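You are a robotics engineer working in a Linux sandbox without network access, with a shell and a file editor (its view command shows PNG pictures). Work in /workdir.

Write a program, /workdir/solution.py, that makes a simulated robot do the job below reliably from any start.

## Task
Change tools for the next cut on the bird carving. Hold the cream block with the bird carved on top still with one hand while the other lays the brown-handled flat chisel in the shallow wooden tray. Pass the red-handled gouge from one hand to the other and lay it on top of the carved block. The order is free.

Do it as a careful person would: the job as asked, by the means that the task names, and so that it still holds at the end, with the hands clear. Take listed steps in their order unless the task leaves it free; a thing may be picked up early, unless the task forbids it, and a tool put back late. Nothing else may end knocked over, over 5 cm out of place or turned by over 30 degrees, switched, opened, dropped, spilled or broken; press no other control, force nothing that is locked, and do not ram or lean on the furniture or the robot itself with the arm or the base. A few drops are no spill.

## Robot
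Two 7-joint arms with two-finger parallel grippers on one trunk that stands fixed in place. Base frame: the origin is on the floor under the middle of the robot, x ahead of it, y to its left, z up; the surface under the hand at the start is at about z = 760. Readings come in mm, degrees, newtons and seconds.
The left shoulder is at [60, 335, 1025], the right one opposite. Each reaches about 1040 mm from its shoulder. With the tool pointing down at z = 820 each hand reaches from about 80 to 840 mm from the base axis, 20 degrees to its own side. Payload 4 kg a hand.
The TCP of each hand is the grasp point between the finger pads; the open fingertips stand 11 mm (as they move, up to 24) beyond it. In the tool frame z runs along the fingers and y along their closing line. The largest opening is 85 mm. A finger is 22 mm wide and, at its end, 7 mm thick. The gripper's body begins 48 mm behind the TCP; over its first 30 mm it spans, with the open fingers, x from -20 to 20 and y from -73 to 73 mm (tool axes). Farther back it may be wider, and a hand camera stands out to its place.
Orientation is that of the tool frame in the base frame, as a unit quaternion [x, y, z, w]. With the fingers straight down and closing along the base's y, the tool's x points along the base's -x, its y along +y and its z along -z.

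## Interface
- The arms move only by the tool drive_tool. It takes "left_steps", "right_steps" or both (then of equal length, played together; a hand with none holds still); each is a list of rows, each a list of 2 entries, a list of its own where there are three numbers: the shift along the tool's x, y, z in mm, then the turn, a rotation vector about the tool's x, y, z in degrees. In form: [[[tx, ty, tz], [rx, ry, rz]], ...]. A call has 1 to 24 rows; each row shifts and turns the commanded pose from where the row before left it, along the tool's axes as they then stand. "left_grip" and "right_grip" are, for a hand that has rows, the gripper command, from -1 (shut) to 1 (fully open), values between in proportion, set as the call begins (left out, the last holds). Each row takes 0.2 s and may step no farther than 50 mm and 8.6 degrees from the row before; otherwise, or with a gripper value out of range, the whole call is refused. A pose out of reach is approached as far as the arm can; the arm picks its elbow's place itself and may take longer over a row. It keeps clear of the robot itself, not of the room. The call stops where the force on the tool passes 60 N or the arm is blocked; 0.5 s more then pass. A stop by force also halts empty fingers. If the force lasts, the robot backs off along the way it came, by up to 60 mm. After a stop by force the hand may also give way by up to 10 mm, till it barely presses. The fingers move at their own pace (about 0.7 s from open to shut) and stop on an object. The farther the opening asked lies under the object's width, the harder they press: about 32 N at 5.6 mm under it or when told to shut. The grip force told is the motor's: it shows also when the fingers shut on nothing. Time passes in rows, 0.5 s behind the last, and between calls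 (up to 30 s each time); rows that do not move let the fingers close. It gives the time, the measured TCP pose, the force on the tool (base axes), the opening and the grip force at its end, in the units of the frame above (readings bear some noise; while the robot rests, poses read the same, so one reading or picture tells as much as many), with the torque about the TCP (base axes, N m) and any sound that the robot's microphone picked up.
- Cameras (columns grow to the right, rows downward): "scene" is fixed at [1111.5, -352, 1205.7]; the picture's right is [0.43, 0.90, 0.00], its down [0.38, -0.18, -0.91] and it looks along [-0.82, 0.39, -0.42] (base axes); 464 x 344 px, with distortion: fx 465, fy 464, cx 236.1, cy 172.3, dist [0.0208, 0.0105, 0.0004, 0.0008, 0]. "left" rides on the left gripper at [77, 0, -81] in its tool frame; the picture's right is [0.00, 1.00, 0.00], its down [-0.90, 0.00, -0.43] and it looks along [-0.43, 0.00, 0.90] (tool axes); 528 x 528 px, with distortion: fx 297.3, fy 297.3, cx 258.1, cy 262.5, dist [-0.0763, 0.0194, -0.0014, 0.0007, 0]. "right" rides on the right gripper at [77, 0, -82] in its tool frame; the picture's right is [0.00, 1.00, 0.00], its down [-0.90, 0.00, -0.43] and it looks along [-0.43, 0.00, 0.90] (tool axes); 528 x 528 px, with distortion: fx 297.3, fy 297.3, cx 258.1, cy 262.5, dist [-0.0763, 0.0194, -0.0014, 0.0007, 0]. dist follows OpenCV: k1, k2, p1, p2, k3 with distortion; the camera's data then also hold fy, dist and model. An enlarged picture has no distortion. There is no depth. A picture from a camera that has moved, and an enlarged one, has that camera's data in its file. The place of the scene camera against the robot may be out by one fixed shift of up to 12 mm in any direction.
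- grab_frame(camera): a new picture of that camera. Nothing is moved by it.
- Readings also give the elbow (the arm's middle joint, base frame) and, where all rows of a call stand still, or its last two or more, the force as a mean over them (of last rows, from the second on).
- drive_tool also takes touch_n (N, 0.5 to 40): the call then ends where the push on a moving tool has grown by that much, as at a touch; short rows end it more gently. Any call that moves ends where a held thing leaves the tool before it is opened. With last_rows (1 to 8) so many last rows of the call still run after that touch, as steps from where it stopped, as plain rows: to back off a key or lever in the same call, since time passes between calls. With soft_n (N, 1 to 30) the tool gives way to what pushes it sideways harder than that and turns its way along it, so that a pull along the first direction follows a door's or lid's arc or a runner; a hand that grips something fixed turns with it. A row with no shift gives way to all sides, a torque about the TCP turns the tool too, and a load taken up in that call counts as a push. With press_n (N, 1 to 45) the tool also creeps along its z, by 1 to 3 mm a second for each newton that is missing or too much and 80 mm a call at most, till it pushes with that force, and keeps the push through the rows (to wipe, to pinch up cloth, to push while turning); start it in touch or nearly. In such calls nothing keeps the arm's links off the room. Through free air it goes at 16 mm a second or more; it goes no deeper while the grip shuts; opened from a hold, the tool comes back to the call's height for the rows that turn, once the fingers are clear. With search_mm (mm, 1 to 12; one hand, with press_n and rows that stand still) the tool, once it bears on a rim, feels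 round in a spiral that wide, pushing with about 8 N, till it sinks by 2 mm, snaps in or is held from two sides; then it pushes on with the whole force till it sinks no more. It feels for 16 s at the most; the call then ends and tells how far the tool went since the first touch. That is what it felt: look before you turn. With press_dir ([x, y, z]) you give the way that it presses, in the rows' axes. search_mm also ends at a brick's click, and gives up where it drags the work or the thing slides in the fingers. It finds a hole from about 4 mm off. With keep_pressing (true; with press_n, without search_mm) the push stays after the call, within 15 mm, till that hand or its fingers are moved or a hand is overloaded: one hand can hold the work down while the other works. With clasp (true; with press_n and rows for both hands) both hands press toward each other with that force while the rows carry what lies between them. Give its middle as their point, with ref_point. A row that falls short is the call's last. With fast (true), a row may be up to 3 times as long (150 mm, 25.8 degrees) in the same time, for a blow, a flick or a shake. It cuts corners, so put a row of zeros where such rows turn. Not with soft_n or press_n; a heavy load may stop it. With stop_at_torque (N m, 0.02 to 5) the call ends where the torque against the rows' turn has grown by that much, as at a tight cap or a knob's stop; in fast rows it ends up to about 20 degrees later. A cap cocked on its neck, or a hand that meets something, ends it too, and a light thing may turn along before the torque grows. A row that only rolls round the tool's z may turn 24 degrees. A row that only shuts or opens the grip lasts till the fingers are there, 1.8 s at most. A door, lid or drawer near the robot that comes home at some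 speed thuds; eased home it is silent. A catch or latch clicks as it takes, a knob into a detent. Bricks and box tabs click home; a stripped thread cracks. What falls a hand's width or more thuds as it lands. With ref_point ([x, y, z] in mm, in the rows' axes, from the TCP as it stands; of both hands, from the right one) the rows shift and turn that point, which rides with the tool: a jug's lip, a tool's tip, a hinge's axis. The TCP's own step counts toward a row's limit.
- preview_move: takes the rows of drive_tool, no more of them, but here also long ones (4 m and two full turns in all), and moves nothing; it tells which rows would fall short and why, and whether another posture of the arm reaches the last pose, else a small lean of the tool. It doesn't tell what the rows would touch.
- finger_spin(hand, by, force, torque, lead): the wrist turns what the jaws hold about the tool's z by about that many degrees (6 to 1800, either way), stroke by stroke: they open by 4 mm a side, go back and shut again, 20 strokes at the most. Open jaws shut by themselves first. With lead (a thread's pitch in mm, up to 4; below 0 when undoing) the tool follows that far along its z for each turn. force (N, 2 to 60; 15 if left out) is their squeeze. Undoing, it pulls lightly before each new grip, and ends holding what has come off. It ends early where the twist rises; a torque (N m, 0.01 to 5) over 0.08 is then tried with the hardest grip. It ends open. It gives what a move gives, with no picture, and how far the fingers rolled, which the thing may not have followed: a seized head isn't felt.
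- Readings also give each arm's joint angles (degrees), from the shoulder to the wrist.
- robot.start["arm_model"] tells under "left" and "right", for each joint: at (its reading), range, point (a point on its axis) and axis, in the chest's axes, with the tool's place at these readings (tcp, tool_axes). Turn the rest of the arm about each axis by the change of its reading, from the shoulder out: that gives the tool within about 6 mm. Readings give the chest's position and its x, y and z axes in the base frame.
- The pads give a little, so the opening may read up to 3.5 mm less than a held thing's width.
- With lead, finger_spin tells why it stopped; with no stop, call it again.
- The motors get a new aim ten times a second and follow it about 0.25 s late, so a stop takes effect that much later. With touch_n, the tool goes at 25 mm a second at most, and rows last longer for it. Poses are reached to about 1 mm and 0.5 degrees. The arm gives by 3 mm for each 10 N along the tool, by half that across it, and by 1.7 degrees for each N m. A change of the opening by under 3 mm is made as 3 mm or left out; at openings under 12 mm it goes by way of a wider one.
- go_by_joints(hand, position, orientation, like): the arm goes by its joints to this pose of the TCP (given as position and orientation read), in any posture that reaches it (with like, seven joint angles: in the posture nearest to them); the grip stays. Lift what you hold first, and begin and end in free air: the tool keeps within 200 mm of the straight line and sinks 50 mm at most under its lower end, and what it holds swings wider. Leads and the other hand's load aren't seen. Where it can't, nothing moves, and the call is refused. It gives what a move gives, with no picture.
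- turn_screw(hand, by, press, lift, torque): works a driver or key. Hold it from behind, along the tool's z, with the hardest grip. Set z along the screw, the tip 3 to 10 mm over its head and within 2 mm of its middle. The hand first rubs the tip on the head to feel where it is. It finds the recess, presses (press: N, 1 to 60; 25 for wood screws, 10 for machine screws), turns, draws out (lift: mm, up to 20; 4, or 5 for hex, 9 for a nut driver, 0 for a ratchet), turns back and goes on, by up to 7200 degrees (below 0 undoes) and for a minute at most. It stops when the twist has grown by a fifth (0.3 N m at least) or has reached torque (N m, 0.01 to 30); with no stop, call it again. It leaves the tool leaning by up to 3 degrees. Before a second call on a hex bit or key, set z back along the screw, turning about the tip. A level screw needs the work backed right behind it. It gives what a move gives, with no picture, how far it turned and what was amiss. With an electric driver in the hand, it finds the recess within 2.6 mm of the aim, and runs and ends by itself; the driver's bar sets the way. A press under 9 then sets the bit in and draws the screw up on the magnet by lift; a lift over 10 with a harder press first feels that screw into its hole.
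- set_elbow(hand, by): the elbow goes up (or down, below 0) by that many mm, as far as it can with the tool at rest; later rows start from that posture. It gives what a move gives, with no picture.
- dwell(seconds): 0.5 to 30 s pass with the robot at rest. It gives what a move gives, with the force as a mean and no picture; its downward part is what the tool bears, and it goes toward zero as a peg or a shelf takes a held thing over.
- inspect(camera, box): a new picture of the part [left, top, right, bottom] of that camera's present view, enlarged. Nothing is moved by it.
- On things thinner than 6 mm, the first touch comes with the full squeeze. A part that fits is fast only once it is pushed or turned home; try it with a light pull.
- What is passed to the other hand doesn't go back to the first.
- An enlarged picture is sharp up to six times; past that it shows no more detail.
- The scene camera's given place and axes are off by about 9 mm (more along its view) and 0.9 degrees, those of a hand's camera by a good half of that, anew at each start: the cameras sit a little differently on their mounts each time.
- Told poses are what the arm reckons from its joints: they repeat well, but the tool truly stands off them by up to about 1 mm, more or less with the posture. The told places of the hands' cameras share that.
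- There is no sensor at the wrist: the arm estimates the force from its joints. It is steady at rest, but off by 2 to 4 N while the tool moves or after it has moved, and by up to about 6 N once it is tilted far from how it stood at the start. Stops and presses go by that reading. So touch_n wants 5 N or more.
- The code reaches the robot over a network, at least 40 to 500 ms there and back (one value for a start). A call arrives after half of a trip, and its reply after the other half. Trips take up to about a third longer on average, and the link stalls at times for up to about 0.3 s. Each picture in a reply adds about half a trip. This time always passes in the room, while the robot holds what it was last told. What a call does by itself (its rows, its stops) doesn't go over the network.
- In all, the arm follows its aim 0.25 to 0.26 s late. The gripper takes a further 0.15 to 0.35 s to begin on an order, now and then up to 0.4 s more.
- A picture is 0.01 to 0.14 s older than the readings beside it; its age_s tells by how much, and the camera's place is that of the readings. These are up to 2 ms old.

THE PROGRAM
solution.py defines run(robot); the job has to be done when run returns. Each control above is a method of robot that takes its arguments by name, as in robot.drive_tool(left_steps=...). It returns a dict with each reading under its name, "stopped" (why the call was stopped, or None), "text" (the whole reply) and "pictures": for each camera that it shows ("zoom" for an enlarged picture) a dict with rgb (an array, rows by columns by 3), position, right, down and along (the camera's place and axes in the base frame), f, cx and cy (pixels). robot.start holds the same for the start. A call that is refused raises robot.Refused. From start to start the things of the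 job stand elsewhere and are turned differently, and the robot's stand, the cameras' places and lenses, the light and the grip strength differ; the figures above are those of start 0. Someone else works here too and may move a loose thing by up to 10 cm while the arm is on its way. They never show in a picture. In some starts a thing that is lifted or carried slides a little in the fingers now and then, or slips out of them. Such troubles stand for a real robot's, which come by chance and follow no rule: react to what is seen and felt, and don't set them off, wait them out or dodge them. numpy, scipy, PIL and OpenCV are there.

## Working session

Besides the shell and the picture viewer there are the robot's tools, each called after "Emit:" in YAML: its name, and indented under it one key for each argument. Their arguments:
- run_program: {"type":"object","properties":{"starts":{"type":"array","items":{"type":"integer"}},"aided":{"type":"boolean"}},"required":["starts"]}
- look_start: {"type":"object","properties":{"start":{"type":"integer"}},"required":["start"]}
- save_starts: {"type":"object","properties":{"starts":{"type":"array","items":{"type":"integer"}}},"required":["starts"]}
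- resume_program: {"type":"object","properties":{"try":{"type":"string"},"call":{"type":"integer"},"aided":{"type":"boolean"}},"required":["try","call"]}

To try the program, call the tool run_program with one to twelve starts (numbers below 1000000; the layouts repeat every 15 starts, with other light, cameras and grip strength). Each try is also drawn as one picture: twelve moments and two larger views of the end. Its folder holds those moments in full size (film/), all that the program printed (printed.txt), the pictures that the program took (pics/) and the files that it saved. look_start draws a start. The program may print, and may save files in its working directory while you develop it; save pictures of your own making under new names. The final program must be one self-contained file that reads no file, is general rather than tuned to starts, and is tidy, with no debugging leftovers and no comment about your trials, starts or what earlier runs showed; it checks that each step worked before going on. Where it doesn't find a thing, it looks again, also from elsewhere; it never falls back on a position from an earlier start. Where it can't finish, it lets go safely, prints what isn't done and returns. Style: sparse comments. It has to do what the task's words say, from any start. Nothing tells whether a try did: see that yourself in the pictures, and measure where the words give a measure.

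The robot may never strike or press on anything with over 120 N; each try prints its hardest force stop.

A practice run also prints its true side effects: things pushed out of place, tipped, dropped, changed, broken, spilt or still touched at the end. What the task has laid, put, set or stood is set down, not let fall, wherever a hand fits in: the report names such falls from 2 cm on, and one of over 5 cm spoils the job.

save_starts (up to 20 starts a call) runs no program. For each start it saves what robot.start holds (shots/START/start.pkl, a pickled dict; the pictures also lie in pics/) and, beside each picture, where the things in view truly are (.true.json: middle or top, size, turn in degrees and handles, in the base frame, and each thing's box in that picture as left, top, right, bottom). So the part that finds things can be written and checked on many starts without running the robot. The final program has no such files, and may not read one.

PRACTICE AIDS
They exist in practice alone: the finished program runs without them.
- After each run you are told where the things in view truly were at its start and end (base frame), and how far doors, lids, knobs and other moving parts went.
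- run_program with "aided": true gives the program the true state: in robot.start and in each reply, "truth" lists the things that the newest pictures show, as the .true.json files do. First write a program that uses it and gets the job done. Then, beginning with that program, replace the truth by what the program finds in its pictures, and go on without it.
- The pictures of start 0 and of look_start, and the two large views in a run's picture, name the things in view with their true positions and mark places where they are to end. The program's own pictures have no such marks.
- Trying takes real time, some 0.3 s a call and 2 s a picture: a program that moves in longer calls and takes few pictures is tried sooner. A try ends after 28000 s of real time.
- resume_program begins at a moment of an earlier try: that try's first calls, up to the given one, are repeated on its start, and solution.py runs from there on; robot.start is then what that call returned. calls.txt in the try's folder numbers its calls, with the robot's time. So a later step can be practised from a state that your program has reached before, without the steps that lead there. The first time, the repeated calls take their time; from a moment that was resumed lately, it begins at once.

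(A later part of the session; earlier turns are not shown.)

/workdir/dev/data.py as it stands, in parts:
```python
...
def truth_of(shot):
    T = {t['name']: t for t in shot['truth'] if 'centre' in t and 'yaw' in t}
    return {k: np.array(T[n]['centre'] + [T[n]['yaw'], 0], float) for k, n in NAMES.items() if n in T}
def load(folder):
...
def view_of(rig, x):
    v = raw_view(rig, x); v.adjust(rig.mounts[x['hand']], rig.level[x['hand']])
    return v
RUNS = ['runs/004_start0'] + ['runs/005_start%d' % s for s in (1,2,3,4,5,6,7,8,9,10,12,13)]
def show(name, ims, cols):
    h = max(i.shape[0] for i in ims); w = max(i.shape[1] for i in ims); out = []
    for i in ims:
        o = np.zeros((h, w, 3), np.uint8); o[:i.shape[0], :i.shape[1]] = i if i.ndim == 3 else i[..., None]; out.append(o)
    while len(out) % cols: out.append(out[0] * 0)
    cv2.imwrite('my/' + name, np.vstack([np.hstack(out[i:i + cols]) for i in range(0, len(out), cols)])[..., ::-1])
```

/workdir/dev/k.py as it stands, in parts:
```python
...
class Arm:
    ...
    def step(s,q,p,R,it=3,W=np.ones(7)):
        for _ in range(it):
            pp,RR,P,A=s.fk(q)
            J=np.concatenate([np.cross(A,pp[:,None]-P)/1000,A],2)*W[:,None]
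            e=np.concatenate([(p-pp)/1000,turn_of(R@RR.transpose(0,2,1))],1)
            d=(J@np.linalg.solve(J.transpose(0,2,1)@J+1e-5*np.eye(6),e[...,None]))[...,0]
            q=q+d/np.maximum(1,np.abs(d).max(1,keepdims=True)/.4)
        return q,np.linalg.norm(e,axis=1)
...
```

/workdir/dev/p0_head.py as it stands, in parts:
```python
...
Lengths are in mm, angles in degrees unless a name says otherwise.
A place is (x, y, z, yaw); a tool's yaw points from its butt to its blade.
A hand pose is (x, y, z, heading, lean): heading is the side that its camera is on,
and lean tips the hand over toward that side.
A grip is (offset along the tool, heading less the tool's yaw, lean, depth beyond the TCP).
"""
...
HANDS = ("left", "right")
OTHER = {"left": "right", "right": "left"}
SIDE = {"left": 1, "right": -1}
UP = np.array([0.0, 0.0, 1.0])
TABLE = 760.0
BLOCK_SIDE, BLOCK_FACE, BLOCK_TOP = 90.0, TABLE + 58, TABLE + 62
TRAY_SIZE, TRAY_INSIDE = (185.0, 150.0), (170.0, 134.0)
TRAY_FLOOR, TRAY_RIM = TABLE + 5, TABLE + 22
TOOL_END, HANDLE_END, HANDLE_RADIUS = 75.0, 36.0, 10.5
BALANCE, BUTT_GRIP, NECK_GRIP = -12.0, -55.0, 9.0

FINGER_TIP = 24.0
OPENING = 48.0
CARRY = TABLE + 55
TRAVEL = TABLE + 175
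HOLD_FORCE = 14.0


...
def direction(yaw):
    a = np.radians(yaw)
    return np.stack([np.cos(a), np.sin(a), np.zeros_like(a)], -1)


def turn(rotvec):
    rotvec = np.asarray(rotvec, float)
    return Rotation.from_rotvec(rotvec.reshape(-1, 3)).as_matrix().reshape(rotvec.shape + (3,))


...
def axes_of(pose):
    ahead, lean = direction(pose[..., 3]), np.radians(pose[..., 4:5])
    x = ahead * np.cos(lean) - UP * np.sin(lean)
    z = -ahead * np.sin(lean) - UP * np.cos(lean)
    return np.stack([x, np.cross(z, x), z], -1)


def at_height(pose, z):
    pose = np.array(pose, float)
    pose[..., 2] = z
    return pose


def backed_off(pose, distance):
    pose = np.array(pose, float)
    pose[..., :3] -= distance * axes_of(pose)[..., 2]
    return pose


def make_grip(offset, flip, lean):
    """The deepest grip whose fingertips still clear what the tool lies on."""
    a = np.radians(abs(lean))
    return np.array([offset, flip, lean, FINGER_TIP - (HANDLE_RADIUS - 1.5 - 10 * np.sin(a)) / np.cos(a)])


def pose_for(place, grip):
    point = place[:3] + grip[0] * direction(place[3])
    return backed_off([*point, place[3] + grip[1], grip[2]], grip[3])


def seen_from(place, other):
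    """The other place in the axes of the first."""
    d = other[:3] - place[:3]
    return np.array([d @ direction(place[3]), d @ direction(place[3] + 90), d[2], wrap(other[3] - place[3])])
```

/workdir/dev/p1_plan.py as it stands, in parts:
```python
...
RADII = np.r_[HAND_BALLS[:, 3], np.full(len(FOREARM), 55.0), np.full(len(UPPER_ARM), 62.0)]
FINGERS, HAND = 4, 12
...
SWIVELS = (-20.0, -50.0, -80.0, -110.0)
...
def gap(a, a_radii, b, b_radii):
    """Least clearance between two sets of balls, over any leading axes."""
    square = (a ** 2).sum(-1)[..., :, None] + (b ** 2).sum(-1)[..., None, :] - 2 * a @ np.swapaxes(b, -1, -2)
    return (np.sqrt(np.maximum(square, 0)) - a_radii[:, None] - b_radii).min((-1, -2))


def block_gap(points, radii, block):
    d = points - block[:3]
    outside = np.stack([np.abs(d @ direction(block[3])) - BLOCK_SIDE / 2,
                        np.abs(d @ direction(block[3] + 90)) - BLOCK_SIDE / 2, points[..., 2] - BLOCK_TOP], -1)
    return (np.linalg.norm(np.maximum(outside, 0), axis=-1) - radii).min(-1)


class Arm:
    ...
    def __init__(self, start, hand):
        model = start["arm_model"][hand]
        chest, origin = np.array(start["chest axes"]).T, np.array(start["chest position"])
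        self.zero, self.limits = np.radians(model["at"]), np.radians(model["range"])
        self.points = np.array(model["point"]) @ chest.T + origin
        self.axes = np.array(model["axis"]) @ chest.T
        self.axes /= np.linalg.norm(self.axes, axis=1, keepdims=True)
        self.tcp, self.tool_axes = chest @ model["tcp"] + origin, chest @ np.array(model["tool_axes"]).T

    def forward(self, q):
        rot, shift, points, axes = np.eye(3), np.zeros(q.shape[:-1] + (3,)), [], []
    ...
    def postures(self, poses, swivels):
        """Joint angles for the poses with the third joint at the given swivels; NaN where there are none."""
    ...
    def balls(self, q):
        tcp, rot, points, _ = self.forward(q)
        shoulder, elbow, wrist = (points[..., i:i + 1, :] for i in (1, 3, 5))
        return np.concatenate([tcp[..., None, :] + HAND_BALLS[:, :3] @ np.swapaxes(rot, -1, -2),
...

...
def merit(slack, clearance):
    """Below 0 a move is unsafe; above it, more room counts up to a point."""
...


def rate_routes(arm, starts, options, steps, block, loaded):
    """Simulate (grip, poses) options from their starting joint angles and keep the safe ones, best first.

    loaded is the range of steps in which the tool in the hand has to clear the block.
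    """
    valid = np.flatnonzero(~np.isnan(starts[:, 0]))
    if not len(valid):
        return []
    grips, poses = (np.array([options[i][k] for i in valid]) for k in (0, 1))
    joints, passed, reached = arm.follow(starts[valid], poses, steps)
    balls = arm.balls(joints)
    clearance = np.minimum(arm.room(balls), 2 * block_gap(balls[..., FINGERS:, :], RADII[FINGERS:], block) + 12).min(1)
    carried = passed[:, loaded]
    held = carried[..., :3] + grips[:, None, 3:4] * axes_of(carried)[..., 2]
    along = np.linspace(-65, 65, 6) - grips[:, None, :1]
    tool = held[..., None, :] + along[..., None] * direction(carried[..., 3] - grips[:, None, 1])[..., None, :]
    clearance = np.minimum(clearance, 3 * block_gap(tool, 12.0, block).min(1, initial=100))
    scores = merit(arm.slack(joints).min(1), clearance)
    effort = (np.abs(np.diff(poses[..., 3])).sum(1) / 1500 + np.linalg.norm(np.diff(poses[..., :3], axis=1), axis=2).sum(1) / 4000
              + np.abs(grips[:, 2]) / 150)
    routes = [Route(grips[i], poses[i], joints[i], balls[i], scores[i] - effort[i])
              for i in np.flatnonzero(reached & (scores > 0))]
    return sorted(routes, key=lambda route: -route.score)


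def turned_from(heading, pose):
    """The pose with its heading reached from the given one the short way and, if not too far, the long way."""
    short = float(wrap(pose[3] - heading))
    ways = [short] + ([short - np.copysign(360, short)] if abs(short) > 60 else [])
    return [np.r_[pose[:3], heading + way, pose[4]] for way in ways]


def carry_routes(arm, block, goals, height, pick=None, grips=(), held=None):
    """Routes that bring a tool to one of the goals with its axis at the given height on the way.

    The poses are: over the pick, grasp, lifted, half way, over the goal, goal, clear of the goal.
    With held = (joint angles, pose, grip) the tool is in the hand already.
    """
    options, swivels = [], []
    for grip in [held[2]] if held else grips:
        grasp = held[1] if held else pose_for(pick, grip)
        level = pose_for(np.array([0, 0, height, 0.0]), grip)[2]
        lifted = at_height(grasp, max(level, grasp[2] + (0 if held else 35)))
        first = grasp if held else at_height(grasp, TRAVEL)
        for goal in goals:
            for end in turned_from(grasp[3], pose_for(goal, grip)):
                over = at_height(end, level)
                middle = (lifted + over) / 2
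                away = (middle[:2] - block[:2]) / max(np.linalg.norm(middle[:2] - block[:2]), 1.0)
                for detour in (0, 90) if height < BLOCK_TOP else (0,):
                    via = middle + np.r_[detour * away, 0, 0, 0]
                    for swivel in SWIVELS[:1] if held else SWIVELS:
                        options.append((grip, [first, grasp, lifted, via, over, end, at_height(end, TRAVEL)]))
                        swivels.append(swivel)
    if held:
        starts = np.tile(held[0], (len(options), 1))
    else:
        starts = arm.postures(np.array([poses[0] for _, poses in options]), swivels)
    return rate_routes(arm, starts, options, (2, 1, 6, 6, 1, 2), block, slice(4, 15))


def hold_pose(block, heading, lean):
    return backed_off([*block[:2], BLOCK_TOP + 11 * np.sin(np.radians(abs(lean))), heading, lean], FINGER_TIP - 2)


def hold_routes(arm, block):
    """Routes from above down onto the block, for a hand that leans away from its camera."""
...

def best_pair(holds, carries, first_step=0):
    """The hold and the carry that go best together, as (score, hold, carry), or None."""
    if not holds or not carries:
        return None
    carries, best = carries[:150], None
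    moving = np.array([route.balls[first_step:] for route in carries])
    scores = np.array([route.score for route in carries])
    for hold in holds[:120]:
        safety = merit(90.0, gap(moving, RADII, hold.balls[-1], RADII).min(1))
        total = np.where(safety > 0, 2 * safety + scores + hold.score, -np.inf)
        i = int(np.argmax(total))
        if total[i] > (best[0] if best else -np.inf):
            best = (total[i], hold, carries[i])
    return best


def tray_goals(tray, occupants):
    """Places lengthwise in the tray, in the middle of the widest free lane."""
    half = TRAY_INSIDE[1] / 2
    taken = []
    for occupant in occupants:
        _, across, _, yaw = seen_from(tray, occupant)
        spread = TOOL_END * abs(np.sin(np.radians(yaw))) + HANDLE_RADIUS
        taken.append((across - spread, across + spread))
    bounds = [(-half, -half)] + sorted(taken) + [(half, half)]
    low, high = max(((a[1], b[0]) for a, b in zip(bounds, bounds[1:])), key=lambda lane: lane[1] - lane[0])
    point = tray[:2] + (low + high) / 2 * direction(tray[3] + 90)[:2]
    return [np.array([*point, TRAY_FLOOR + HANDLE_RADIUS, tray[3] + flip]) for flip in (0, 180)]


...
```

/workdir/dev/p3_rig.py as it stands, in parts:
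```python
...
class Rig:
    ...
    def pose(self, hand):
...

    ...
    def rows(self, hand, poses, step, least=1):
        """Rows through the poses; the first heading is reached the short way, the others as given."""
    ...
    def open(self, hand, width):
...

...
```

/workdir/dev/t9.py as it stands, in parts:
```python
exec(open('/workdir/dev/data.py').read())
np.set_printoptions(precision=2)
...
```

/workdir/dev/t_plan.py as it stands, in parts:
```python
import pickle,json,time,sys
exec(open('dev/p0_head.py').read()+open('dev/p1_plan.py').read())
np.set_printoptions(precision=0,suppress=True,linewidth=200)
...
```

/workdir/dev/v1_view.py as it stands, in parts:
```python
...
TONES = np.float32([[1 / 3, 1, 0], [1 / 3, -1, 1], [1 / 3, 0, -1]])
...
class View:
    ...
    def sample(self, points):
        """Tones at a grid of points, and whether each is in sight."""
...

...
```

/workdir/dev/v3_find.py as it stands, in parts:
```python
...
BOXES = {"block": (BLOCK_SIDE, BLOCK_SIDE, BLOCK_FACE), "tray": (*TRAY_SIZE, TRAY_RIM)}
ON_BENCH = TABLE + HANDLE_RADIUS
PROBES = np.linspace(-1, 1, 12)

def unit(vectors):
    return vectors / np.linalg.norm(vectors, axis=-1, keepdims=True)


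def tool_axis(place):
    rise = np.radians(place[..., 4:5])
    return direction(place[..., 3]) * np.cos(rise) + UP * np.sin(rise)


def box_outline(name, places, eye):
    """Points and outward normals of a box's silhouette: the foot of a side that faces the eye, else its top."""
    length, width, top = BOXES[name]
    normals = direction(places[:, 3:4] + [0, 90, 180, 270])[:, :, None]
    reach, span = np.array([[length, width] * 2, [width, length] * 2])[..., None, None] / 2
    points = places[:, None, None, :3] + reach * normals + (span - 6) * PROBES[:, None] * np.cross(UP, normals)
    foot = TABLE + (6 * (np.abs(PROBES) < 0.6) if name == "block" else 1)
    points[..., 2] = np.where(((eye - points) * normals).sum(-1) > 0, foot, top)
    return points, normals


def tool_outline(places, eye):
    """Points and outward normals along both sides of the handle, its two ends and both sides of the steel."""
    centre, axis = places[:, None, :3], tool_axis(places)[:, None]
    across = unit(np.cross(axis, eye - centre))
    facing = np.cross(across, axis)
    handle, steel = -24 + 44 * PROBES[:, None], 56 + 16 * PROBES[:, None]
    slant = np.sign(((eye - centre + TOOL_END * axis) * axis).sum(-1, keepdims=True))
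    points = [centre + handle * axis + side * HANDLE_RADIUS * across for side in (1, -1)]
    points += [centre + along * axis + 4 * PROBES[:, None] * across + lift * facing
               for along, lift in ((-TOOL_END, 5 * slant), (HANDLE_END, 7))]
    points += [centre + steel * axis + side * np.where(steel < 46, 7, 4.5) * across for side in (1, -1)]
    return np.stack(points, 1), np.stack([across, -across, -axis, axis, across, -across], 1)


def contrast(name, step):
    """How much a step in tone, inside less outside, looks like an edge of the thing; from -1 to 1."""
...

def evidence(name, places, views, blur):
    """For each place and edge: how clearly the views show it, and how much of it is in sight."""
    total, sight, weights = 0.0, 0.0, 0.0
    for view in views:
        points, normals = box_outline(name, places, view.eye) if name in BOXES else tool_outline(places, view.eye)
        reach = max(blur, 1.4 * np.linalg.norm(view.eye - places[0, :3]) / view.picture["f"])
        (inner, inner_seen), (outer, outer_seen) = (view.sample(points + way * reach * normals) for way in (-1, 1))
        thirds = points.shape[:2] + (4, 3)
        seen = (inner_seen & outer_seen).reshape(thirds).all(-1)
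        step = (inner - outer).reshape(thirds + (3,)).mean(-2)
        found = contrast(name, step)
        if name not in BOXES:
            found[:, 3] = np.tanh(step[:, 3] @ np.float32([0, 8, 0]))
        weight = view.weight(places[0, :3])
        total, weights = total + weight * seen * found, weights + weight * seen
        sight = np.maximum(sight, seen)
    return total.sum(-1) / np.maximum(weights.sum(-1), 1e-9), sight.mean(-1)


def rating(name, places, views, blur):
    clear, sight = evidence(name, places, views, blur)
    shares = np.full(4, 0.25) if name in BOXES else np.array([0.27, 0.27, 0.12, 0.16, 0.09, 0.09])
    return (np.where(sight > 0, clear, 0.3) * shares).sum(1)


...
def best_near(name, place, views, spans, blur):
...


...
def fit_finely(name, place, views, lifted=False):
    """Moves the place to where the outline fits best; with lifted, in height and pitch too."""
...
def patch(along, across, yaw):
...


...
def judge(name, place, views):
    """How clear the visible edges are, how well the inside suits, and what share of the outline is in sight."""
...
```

```bash
cd /workdir; cat > dev/t10.py <<'E'
exec(open('/workdir/dev/data.py').read())
ims = []; rows = []
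for r in RUNS:
    rig, shots = load(r)
    for i, x in enumerate(shots):
        if not x['tag'].startswith('check'): continue
        name = x['tag'][6:]; T = truth_of(x)
        if name in BOXES or name not in T or T[name][2] > 780: continue
        v = view_of(rig, x); t = T[name].copy(); t[2] -= .5
        u = direction(t[3]); d = v.eye - t[:3]
        g = t[:3] + patch(np.arange(95, -95, -.4), np.arange(12, -12, -.4), t[3])
        c, s = v.sample(g); im = np.clip(np.exp(c @ np.linalg.inv(TONES)) * [130, 110, 95], 0, 255).astype(np.uint8); im[~s] //= 3
        for a in (-75, 36, 46, 75): im[int((95 - a) / .4), :10] = (0, 255, 0)
        slope = d @ u / d[2]; cv2.putText(im, '%.1f' % slope, (3, 14), 0, .45, (255, 255, 0)); rows.append((name, slope, im))
for name in ('chisel', 'gouge'):
    sel = sorted([x for x in rows if x[0] == name], key=lambda x: x[1]); ims += [sel[int(k)][2] for k in np.linspace(0, len(sel) - 1, 26)]
show('b.png', ims, 26)
E
rm my/b.png; python3 dev/t10.py
```

```text
(no output)
```

View /workdir/my/b.png

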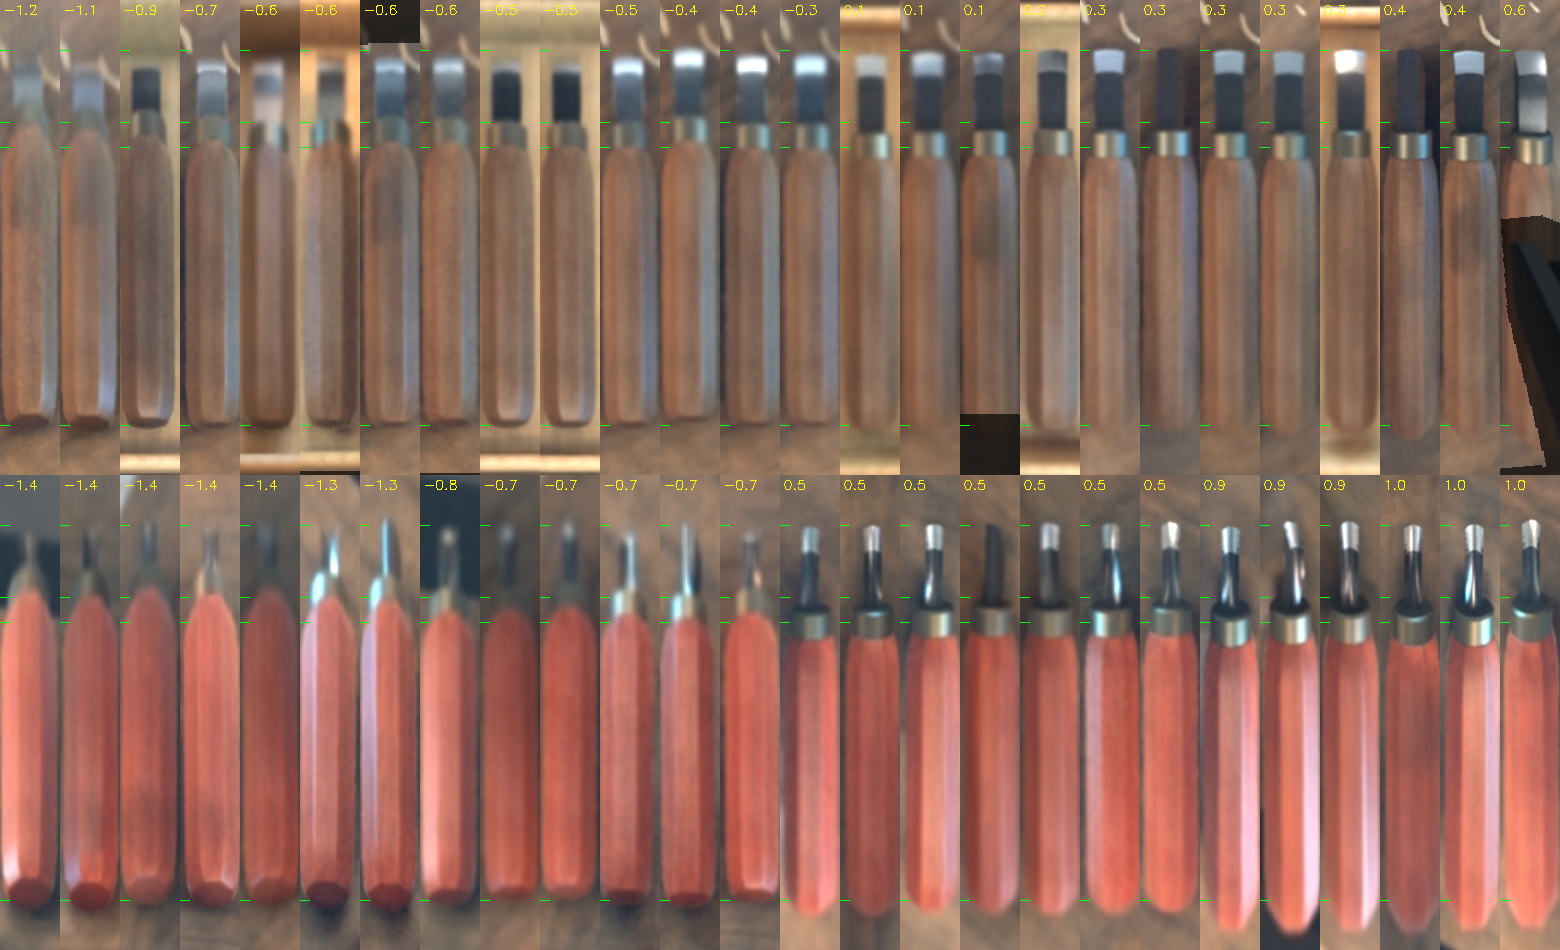

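```bash
cd /workdir; sed -i 's/^TOOL_END, HANDLE_END, HANDLE_RADIUS = .*/TOOL_END, HANDLE_END, HANDLE_RADIUS = 74.5, 33.5, 10.5/' dev/p0_head.py
python3 - <<'E'
s=open('/workdir/dev/v3_find.py').read()
a=s.index('def tool_outline('); b=s.index('def evidence(')
s=s[:a]+'''def tool_outline(name, places, eye):
    """Points and outward normals of the handle's sides and ends, and of the blade's sides and tip."""
    centre, axis = places[:, None, :3], tool_axis(places)[:, None]
    across = unit(np.cross(axis, eye - centre))
    facing = np.cross(across, axis)
    slant = np.sign(((eye - centre + TOOL_END * axis) * axis).sum(-1, keepdims=True))
    line = PROBES[:, None]
    points = [(-24 + 44 * line) * axis + side * HANDLE_RADIUS * across for side in (1, -1)]
    points += [along * axis + 3 * line * across + lift * facing for along, lift in ((-TOOL_END, 6.5 * slant), (HANDLE_END, 7.5))]
    points += [(61 + 10 * line) * axis + side * BLADE_WIDTH[name] / 2 * across for side in (1, -1)]
    points += [TOOL_END * axis + 2 * line * across]
    return centre[:, None] + np.stack(points, 1), np.stack([across, -across, -axis, axis, across, -across, axis], 1)


def saturated(strength):
    return 0.8 * np.tanh(strength) + 0.25 * np.tanh(strength / 4)


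def contrast(name, step):
    """How much a step in tone, inside less outside, looks like an edge of the thing; about 1 at most."""
    if name in BOXES:
        return saturated(step @ np.float32([4, 0, 4 if name == "tray" else 0]))
    return saturated(np.sqrt(step ** 2 @ np.float32([16, 80, 50])))


'''+s[b:]
s=s.replace("box_outline(name, places, view.eye) if name in BOXES else tool_outline(places, view.eye)","(box_outline if name in BOXES else tool_outline)(name, places, view.eye)")
s=s.replace("np.tanh(step[:, 3] @ np.float32([0, 8, 0]))","saturated(step[:, 3] @ np.float32([0, 10, 0]))")
s=s.replace("np.array([0.27, 0.27, 0.12, 0.16, 0.09, 0.09])","np.array([0.24, 0.24, 0.11, 0.2, 0.07, 0.07, 0.07])")
s=s.replace("ON_BENCH =",'BLADE_WIDTH = {"chisel": 12.0, "gouge": 7.0, "wide gouge": 14.0}\nON_BENCH =')
open('/workdir/dev/v3_find.py','w').write(s)
E
python3 dev/t9.py | sed 's/  */ /g; s/\b0\./\./g'
cat > dev/t11.py <<'E'
exec(open('/workdir/dev/data.py').read())
rng = np.random.default_rng(0); stats = {}
for r in RUNS:
    rig, shots = load(r)
    for i, x in enumerate(shots):
        if not x['tag'].startswith('hand'): continue
        _, name, tag = x['tag'].split(); T = truth_of(x)
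        if tag not in ('over', 'meeting', 'lifted'): continue
        views = [view_of(rig, x)]; t = T[name].copy(); kind = '%s %d %d' % (name, x['grip'][0], x['grip'][1])
        if tag == 'meeting': views.append(view_of(rig, shots[i + 1])); kind += ' stereo'
        p0 = t + np.r_[rng.uniform(-6, 6) * direction(t[3]) + rng.uniform(-3, 3) * UP, 0, 0]
        p = best_near(name, p0, views, (np.arange(-12, 13, 2), (-1.5, 0, 1.5), (-4, 0, 4), [0], [0]), 2.0)[0]
        p, s = fit_finely(name, p, views, True); e = np.r_[seen_from(t, p), p[4]]
        stats.setdefault(kind, []).append(np.r_[e, judge(name, p, views)])
for k, e in sorted(stats.items()):
    e = np.array(e); print(k, len(e), 'mean', e.mean(0)[:5], 'sd', e.std(0)[:5], 'max', np.abs(e).max(0)[:5], 'judge min', e.min(0)[5:].round(2).tolist())
E
python3 dev/t11.py
```

```text
0 49 gouge air [ .81 1.97 -.31] [.56 .91 .61] [.87 .92 .97 .26 .54 nan .27] [1. .25 1. ]
1 29 block loaded [-.24 -.89 3.84] [.59 1. .56] [.5 nan .85 .49] 
2 13 chisel bench [10.56 2.95 -.08] [.52 . .61] [ nan .79 nan .72 .61 .65 .17] [.86 .51 1. ]
2 35 block loaded [ 1. -.54 .11] [.51 1. .44] [.7 .82 .4 .28] 
5 13 chisel bench [.16 .59 .17] [.6 .66 1. ] [.69 .87 .73 .65 .76 .7 .17] [.88 .44 1. ]
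5 30 gouge block [-1.87 -.19 .55] [.43 .74 1. ] [.97 .97 .06 .87 .61 .75 .09] [1. .44 1. ]
6 30 gouge block [ 6.4 -.58 1.11] [.43 .81 1. ] [.9 .96 .97 .48 .35 .25 .06] [1. .37 1. ]
7 29 block loaded [-.38 -2.67 4.65] [.81 1. .25] [.69 .9 .87 .81] 
8 11 block [-3.6 -.39 4.25] [.88 1. .5 ] [.96 .96 .97 .68] 
9 13 chisel bench [-.95 .75 .49] [.53 .59 1. ] [.81 .82 .68 .61 .69 .72 .07] [.83 .48 1. ]
9 37 gouge air [1.8 .83 1.41] [.45 .88 .64] [.89 .87 .94 .2 .69 nan .08] [1. .3 1. ]
10 20 gouge bench [ .95 .75 -.11] [.59 .88 1. ] [.88 .91 .93 .76 .76 .75 .06] [1. .29 1. ]
12 29 block loaded [ 1.66 4.34 -.57] [.9 1. .38] [.93 nan .88 nan] 
13 13 chisel bench [-1.11 -1.62 .12] [.65 .51 1. ] [.8 .86 .62 .68 .83 .79 .27] [.78 .53 1. ]
13 20 gouge bench [-. -.51 -.12] [.76 .55 1. ] [.97 .98 .96 .83 .9 .72 .28] [1. .64 1. ]
13 29 block loaded [ 2.15 2.32 -3.92] [.5 1. .25] [ .87 .94 .94 -.04] 
block 38 mean [-.09 -.17 .19] sd [1.26 1.32 1.31] min judge [.81 1. .31] min q .81 wrong edges [.6 .6 .66] wrong q [.6 .6 .66]
block loaded 12 mean [.37 .39 .57] sd [1.58 1.8 2.06] min judge [.5 1. .25] min q .50 wrong edges [.31 .33 .36] wrong q [.29 .33 .36]
chisel bench 34 mean [-.04 -.05 .2 ] sd [2.08 .89 .24] min judge [.52 . .61] min q .00 wrong edges [.45 .46 .47] wrong q [.23 .26 .27]
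chisel tray 18 mean [-.5 .3 .13] sd [.74 .96 .29] min judge [.6 .68 1. ] min q .45 wrong edges [.52 .61 .84] wrong q [.22 .23 .31]
gouge air 26 mean [-.15 .05 .06] sd [1.35 1.17 .83] min judge [.45 .61 .46] min q .40 wrong edges [.6 .64 .88] wrong q [.44 .44 .45]
gouge bench 32 mean [ .28 -.09 -.01] sd [.98 .79 .45] min judge [.59 .55 1. ] min q .41 wrong edges [.48 .49 .59] wrong q [.24 .25 .29]
gouge block 12 mean [.68 .02 .09] sd [2.07 1.08 .49] min judge [.43 .74 1. ] min q .32 wrong edges [.45 .5 .61] wrong q [.06 .1 .26]
tray loaded 14 mean [-.45 .82 -.05] sd [1.17 .9 .68] min judge [.7 .73 .44] min q .60 wrong edges [.82 .83 .91] wrong q [.72 .73 .81]
chisel -12 0 11 mean [ 6.4 -0.1 -1.3 -0.2 -9.2] sd [2.8 0.6 2.1 0.6 8.6] max [10.2  1.4  4.6  1.2 18. ] judge min [0.82, 0.0, 0.64]
chisel -12 180 18 mean [ 1.1  0.3  0.2 -0.2 -0.7] sd [1.9 1.  2.7 0.6 2.1] max [5.9 3.  6.5 2.  5. ] judge min [0.48, 0.01, 0.21]
gouge -55 180 13 mean [ 3.5 -0.4  0.5  0.2  2.4] sd [6.2 2.2 4.6 1.8 2.8] max [10.8  5.5  9.3  4.   9. ] judge min [0.49, 0.0, 0.18]
gouge -55 180 stereo 7 mean [ 0.4 -0.1  0.9 -0.3  0.6] sd [1.2 1.1 0.8 0.6 1. ] max [2.7 2.  1.9 1.6 2. ] judge min [0.86, 0.27, 0.89]
gouge 9 0 15 mean [ 1.2 -0.   2.7 -0.4 -1. ] sd [4.7 1.9 2.4 1.4 2.4] max [13.5  3.9  7.8  3.2  6. ] judge min [0.75, 0.0, 0.61]
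gouge 9 0 stereo 6 mean [-1.8 -0.1  1.1 -0.1 -2.7] sd [2.2 1.  0.4 0.4 2.4] max [5.6 1.5 1.6 0.8 6. ] judge min [0.74, 0.23, 0.93]
```

```bash
cd /workdir; mkdir -p dev/old; cp dev/p*.py dev/v*.py dev/old/; python3 - <<'E'
s=open('dev/p0_head.py').read()
s=s.replace("A place is (x, y, z, yaw); a tool's yaw points from its butt to its blade.","A place is (x, y, z, yaw, pitch); a tool's yaw and pitch point from its butt to its blade.")
s=s.replace("A grip is (offset along the tool, heading less the tool's yaw, lean, depth beyond the TCP).","A grip is (offset along the tool, heading less the tool's yaw, lean against the tool, depth beyond the TCP).")
s=s.replace("BALANCE, BUTT_GRIP, NECK_GRIP = -12.0, -55.0, 9.0\n","""BLADE_WIDTH = {"chisel": 12.0, "gouge": 7.0, "wide gouge": 14.0}
BALANCE, BUTT_GRIP, NECK_GRIP = -12.0, -55.0, 9.0
ON_BENCH, IN_TRAY, ON_BLOCK = (z + HANDLE_RADIUS for z in (TABLE, TRAY_FLOOR, BLOCK_TOP))
""")
s=s.replace("OPENING = 48.0\n","OPENING, LEAST_OPENING = 48.0, 27.0\n")
s=s.replace("HOLD_FORCE = 14.0\n","REST = np.array([430, 390, TABLE + 290, 180, 0])\nHOLD_FORCE = 14.0\nATTEMPTS = 10\n")
s=s.replace('''def turn(rotvec):''','''def unit(vectors):
    return vectors / np.linalg.norm(vectors, axis=-1, keepdims=True)


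def turn(rotvec):''')
s=s.replace('''def at_height(pose, z):''','''def mirrored(pose, hand):
    """A pose given for the left hand, as it is for this hand."""
    return np.array(pose, float) * [1, SIDE[hand], 1, SIDE[hand], 1]


def at_height(pose, z):''')
s=s.replace('''def backed_off(pose, distance):''','''def raised(pose, distance):
    return at_height(pose, pose[2] + distance)


def backed_off(pose, distance):''')
a=s.index('def pose_for(')
s=s[:a]+'''def tool_axis(place):
    pitch = np.radians(place[..., 4:5])
    return direction(place[..., 3]) * np.cos(pitch) + UP * np.sin(pitch)


def pose_for(place, grip):
    lean = grip[2] - place[4] * np.cos(np.radians(grip[1]))
    return backed_off([*(place[:3] + grip[0] * tool_axis(place)), place[3] + grip[1], lean], grip[3])


def place_for(pose, grip):
    place = np.r_[backed_off(pose, -grip[3])[:3], pose[3] - grip[1], (grip[2] - pose[4]) * np.cos(np.radians(grip[1]))]
    place[:3] -= grip[0] * tool_axis(place)
    return place


def grip_for(pose, place, flip):
    axes = axes_of(pose)
    axis, middle = tool_axis(place) @ axes, (place[:3] - pose[:3]) @ axes
    offset = -middle[0] / axis[0]
    return np.array([offset, flip, pose[4] + place[4] * np.cos(np.radians(flip)), middle[2] + offset * axis[2]])


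def level_axes(yaw):
    return np.array([direction(yaw), direction(yaw + 90), UP])


def seen_from(place, points):
    """Points in the axes of a place."""
    return (points - place[:3]) @ level_axes(place[3]).T
'''
open('dev/p0_head.py','w').write(s)

s=open('dev/p1_plan.py').read()
s=s.replace('''    d = points - block[:3]
    outside = np.stack([np.abs(d @ direction(block[3])) - BLOCK_SIDE / 2,
                        np.abs(d @ direction(block[3] + 90)) - BLOCK_SIDE / 2, points[..., 2] - BLOCK_TOP], -1)
''','''    outside = np.abs(seen_from(at_height(block, TABLE), points)) - [BLOCK_SIDE / 2, BLOCK_SIDE / 2, BLOCK_TOP - TABLE]
''')
s=s.replace('''np.array(model["tool_axes"]).T
''','''np.array(model["tool_axes"]).T
        self.rest = self.postures(mirrored(REST, hand)[None], [-50.0])[0]
''')
s=s.replace('''def turned_from(''','''def clear_of(routes, arm, first_step=0):
    """The routes that keep away from an arm at rest."""
    obstacle = arm.balls(arm.rest)
    return [route for route in routes if gap(route.balls[first_step:], RADII, obstacle, RADII).min() > 25]


def turned_from(''')
s=s.replace("return [np.r_[pose[:3], heading + way, pose[4]] for way in ways]","return [np.r_[pose[:3], heading + way, pose[4]] for way in ways]")
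a=s.index('def carry_routes('); b=s.index('def hold_pose(')
s=s[:a]+'''def carry_routes(arm, block, pick, grips, goals, height):
    """Routes that bring a tool to one of the goals with its axis at the given height on the way.

    The poses are: over the pick, grasp, lifted, half way, over the goal, goal, clear of the goal.
    """
    options, swivels = [], []
    for grip in grips:
        grasp = pose_for(pick, grip)
        level = pose_for(np.array([0, 0, height, 0, 0]), grip)[2]
        lifted = at_height(grasp, max(level, grasp[2] + 35))
        for goal in goals:
            for end in turned_from(grasp[3], pose_for(goal, grip)):
                over = at_height(end, level)
                middle = (lifted + over) / 2
                away = (middle[:2] - block[:2]) / max(np.linalg.norm(middle[:2] - block[:2]), 1.0)
                for detour, swivel in itertools.product((0, 90) if height < BLOCK_TOP else (0,), SWIVELS):
                    via = middle + np.r_[detour * away, 0, 0, 0]
                    options.append((grip, [at_height(grasp, TRAVEL), grasp, lifted, via, over, end, at_height(end, TRAVEL)]))
                    swivels.append(swivel)
    return rate_routes(arm, options, swivels, (2, 1, 6, 6, 1, 2), block, slice(4, 15))


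'''+s[b:]
s=s.replace("def rate_routes(arm, starts, options, steps, block, loaded):\n    \"\"\"Simulate (grip, poses) options from their starting joint angles and keep","def rate_routes(arm, options, swivels, steps, block, loaded):\n    \"\"\"Simulates (grip, poses) options, each begun at its swivel, and keeps")
s=s.replace('''    valid = np.flatnonzero(~np.isnan(starts[:, 0]))
''','''    if not options:
        return []
    starts = arm.postures(np.array([poses[0] for _, poses in options]), swivels)
    valid = np.flatnonzero(~np.isnan(starts[:, 0]))
''')
s=s.replace('''    starts = arm.postures(np.array([poses[0] for _, poses in options]), swivels)
    return rate_routes(arm, starts, options,''','''    return rate_routes(arm, options, swivels,''')
a=s.index('def tray_goals(')
s=s[:a]+'''def plan_chisel(arms, place, grips):
    """The best (holder, holder's route, carrier's route, whether the hold has to wait for the carrier), or None."""
    block, goals = place["block"], tray_goals(place)
    holds = {hand: hold_routes(arms[hand], block) for hand in HANDS}
    for height in (CARRY, ON_BLOCK + 25):
        carries = {hand: carry_routes(arms[hand], block, place["chisel"], grips, goals, height) for hand in HANDS}
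        for late in (False, True):
            pairs = {hand: best_pair(holds[hand], clear_of(carries[OTHER[hand]], arms[hand]), 15) if late else
                     best_pair(clear_of(holds[hand], arms[OTHER[hand]]), carries[OTHER[hand]]) for hand in HANDS}
            holder = max(HANDS, key=lambda hand: pairs[hand][0])
            if pairs[holder][1]:
                return holder, *pairs[holder][1:], late
    return None


def tool_ends(place):
    return place[:3] + np.array([[-TOOL_END], [TOOL_END]]) * tool_axis(place)


def tray_goals(place):
    """Places lengthwise in the tray, in the middle of the widest free lane."""
    tray, half = place["tray"], TRAY_INSIDE[1] / 2
    low, high = -half, half
    if "wide gouge" in place:
        taken = seen_from(tray, tool_ends(place["wide gouge"]))[:, 1]
        low, high = (taken.max() + HANDLE_RADIUS, half) if taken.mean() < 0 else (-half, taken.min() - HANDLE_RADIUS)
    point = tray[:2] + (low + high) / 2 * direction(tray[3] + 90)[:2]
    return [np.array([*point, IN_TRAY, tray[3] + flip, 0]) for flip in (0, 180)]


def block_goal(block, yaw):
    """The place on the block that has the tool's balance point over its middle."""
    return np.array([*(block[:2] - BALANCE * direction(yaw)[:2]), ON_BLOCK, yaw, 0])


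def block_goals(block):
    return [block_goal(block, block[3] + yaw) for yaw in range(0, 360, 45)]


def neighbours(place, name):
    """Points on the outlines of the other things, as rows of x, y, top and the room that a finger needs beside them."""
    tool = (2 * TOOL_END, 2 * HANDLE_RADIUS)
    shapes = [("block", (BLOCK_SIDE, BLOCK_SIDE), BLOCK_TOP, 28), ("tray", TRAY_SIZE, TRAY_RIM, 9), ("tray", TRAY_INSIDE, TRAY_RIM, 9)]
    shapes += [(other, tool, place[other][2] + HANDLE_RADIUS, 9) for other in BLADE_WIDTH if other != name and other in place]
    line, one = np.linspace(-1, 1, 60), np.ones(60)
    square = np.c_[np.r_[line, line, one, -one], np.r_[one, -one, line, line]]
    return np.vstack([np.c_[place[other][:2] + (square * size / 2) @ level_axes(place[other][3])[:2, :2], np.tile([top, need], (240, 1))]
                      for other, size, top, need in shapes])


def side_room(place, name, offset):
    """How far the jaws can open to the right and to the left of a tool's axis at a grip."""
    tool, points = place[name], neighbours(place, name)
    along, across, height = seen_from(tool, points[:, :3]).T
    near = (np.abs(along - offset) < 10 + points[:, 3]) & (height > offset * np.sin(np.radians(tool[4])) - HANDLE_RADIUS + 3)
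    return [np.min((np.abs(across) - points[:, 3])[near & (side * across >= 0)], initial=99) for side in (-1, 1)]


def opening_for(place, name, offset):
    return min(OPENING, 2 * min(side_room(place, name, offset)) - 3)


def single_grips(place, name):
    """Grips at the offset that has most room for the fingers, near the balance point if it can be."""
    offset = max((BALANCE, -33.0, NECK_GRIP, BUTT_GRIP), key=lambda offset: min(opening_for(place, name, offset), 40))
    if opening_for(place, name, offset) < LEAST_OPENING:
        return []
    return [make_grip(offset, flip, lean) for flip in (0, 180) for lean in (0, -12, 12, -24, 24)]


def pass_grips(place):
    """Pairs of grips for giver and taker on the two ends of the handle, leaning apart with the cameras outside."""
    ends = [(NECK_GRIP, 0), (BUTT_GRIP, 180)]
    room = [opening_for(place, "gouge", offset) for offset, _ in ends]
    usable = [i for i in (0, 1) if room[i] >= max(LEAST_OPENING, min(max(room), 36))]
    return [(make_grip(*ends[i], give), make_grip(*ends[1 - i], take)) for give, take in ((18, 24), (8, 34), (30, 12)) for i in usable]


def meeting_places(place):
    """Places for the pass, low over the bench, the ones with most free bench under them first."""
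    spots = [np.array([x, y, CARRY]) for x in range(430, 631, 50) for y in range(-200, 201, 50)]

    def freedom(spot):
        clear = min(np.linalg.norm(spot[:2] - place[name][:2]) - 120 for name in ("block", "tray"))
        return min(clear, 110) - abs(spot[1]) / 4 - abs(spot[0] - 480) / 5

    chosen = []
    for spot in sorted(spots, key=freedom, reverse=True):
        if len(chosen) < 3 and all(np.linalg.norm(spot - c) > 90 for c in chosen):
            chosen.append(spot)
    return [np.r_[spot, yaw, 0] for spot in chosen for yaw in range(0, 360, 30)]


def take_routes(arm, block, meetings, grip):
    """Routes that come in along the fingers, take the tool at a meeting place and lay it on the block."""
    options, swivels = [], []
    level = pose_for(np.array([0, 0, ON_BLOCK + 35, 0, 0]), grip)[2]
    for meeting, goal in itertools.product(meetings, block_goals(block)):
        grasp = pose_for(meeting, grip)
        for end, swivel in itertools.product(turned_from(grasp[3], pose_for(goal, grip)), SWIVELS[:3]):
            options.append((grip, [backed_off(grasp, 115), grasp, at_height(grasp, level),
                                   at_height(end, level), end, at_height(end, TRAVEL)]))
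            swivels.append(swivel)
    return rate_routes(arm, options, swivels, (2, 1, 10, 1, 1), block, slice(2, 3))


def plan_pass(arms, place, grips):
    """The best (giver, giver's route, taker's route), or None."""
    def reaching(routes, index, meeting):
        return [r for r in routes if np.linalg.norm(r.poses[index, :3] - pose_for(meeting, r.grip)[:3]) < 1][:5]

    gouge, block, meetings = place["gouge"], place["block"], meeting_places(place)
    best, best_score = None, -np.inf
    givers = HANDS if gouge[1] > block[1] else HANDS[::-1]
    for height, giver, (give_grip, take_grip) in itertools.product((CARRY, ON_BLOCK + 25), givers, grips):
        if best_score > (1.6 if height == CARRY else -np.inf):
            break
        taker = OTHER[giver]
        gives = clear_of(carry_routes(arms[giver], block, gouge, [give_grip], meetings, height), arms[taker])
        usable = [meeting for meeting in meetings if reaching(gives, 5, meeting)]
        takes = clear_of(take_routes(arms[taker], block, usable, take_grip), arms[giver])
        for meeting in usable:
            for give, take in itertools.product(reaching(gives, 5, meeting), reaching(takes, 1, meeting)):
                safety = merit(90.0, min(gap(give.balls[16, HAND:], RADII[HAND:], take.balls[:3], RADII).min(),
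                                         gap(give.balls[16], RADII, take.balls[:3, HAND:], RADII[HAND:]).min()))
                if safety > 0 and safety + give.score + take.score > best_score:
                    best, best_score = (giver, give, take), safety + give.score + take.score
    return best
'''
a=s.index('def best_pair('); b=s.index('def plan_chisel(')
s=s[:a]+'''def best_pair(holds, carries, first_step=0):
    """The hold and the carry that go best together, as (score, hold, carry)."""
    carries, best = carries[:150], (-np.inf, None, None)
    moving = np.array([route.balls[first_step:] for route in carries])
    scores = np.array([route.score for route in carries])
    for hold in holds[:120] if carries else ():
        safety = merit(90.0, gap(moving, RADII, hold.balls[-1], RADII).min(1))
        total = np.where(safety > 0, 2 * safety + scores + hold.score, -np.inf)
        if total.max() > best[0]:
            best = (total.max(), hold, carries[np.argmax(total)])
    return best


'''+s[b:]
open('dev/p1_plan.py','w').write(s)
E
cat dev/t_plan.py | head -30
```

```text
import pickle,json,time,sys
exec(open('dev/p0_head.py').read()+open('dev/p1_plan.py').read())
np.set_printoptions(precision=0,suppress=True,linewidth=200)
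def load(s):
    d=pickle.load(open(f'shots/{s}/start.pkl','rb'))
    T={}
    for t in json.load(open(f'shots/{s}/pics/000_right.true.json'))['things']:
        if 'centre' in t and 'yaw' in t: T[t['name']]=np.array(t['centre']+[t['yaw']])
    return d,T
if __name__=='__main__':
  for s in map(int,sys.argv[1:]):
    d,T=load(s); arms={h:Arm(d,h) for h in HANDS}
    block,tray,ch,go=T['carved bird block'],T['tool tray'],T['flat chisel'],T['narrow gouge']
    t=time.time()
    for holder in HANDS:
        H=hold_routes(arms[holder],block); C=carry_routes(arms[OTHER[holder]],block,tray_goals(tray,[T['wide gouge']]),CARRY,pick=ch,grips=single_grips())
        b=best_pair(H,C)
        if b: print(s,holder,len(H),len(C),'score %.2f'%b[0],'gap %.0f'%gap(b[2].balls,RADII,b[1].balls[-1],RADII).min(),'hold',b[1].poses[-1],np.degrees(b[1].joints[-1]),'%.2f'%b[1].score,'carry',b[2].grip,b[2].poses[[1,5],3],np.degrees(b[2].joints[16]),'%.2f'%b[2].score,'%.1fs'%(time.time()-t))
        else: print(s,holder,len(H),len(C),None)
    t=time.time()
    p=plan_pass(arms,go,block,meeting_places(block,[(tray,120)]))
    if p: print('   pass',p[0],p[3],p[1].grip,p[1].poses[[1,5],3],'%.2f'%p[1].score,np.degrees(p[1].joints[16]),'take',p[2].poses[[1,4],3],'%.2f'%p[2].score,np.degrees(p[2].joints[2]),'%.1fs'%(time.time()-t))
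    else: print('   pass None')
```

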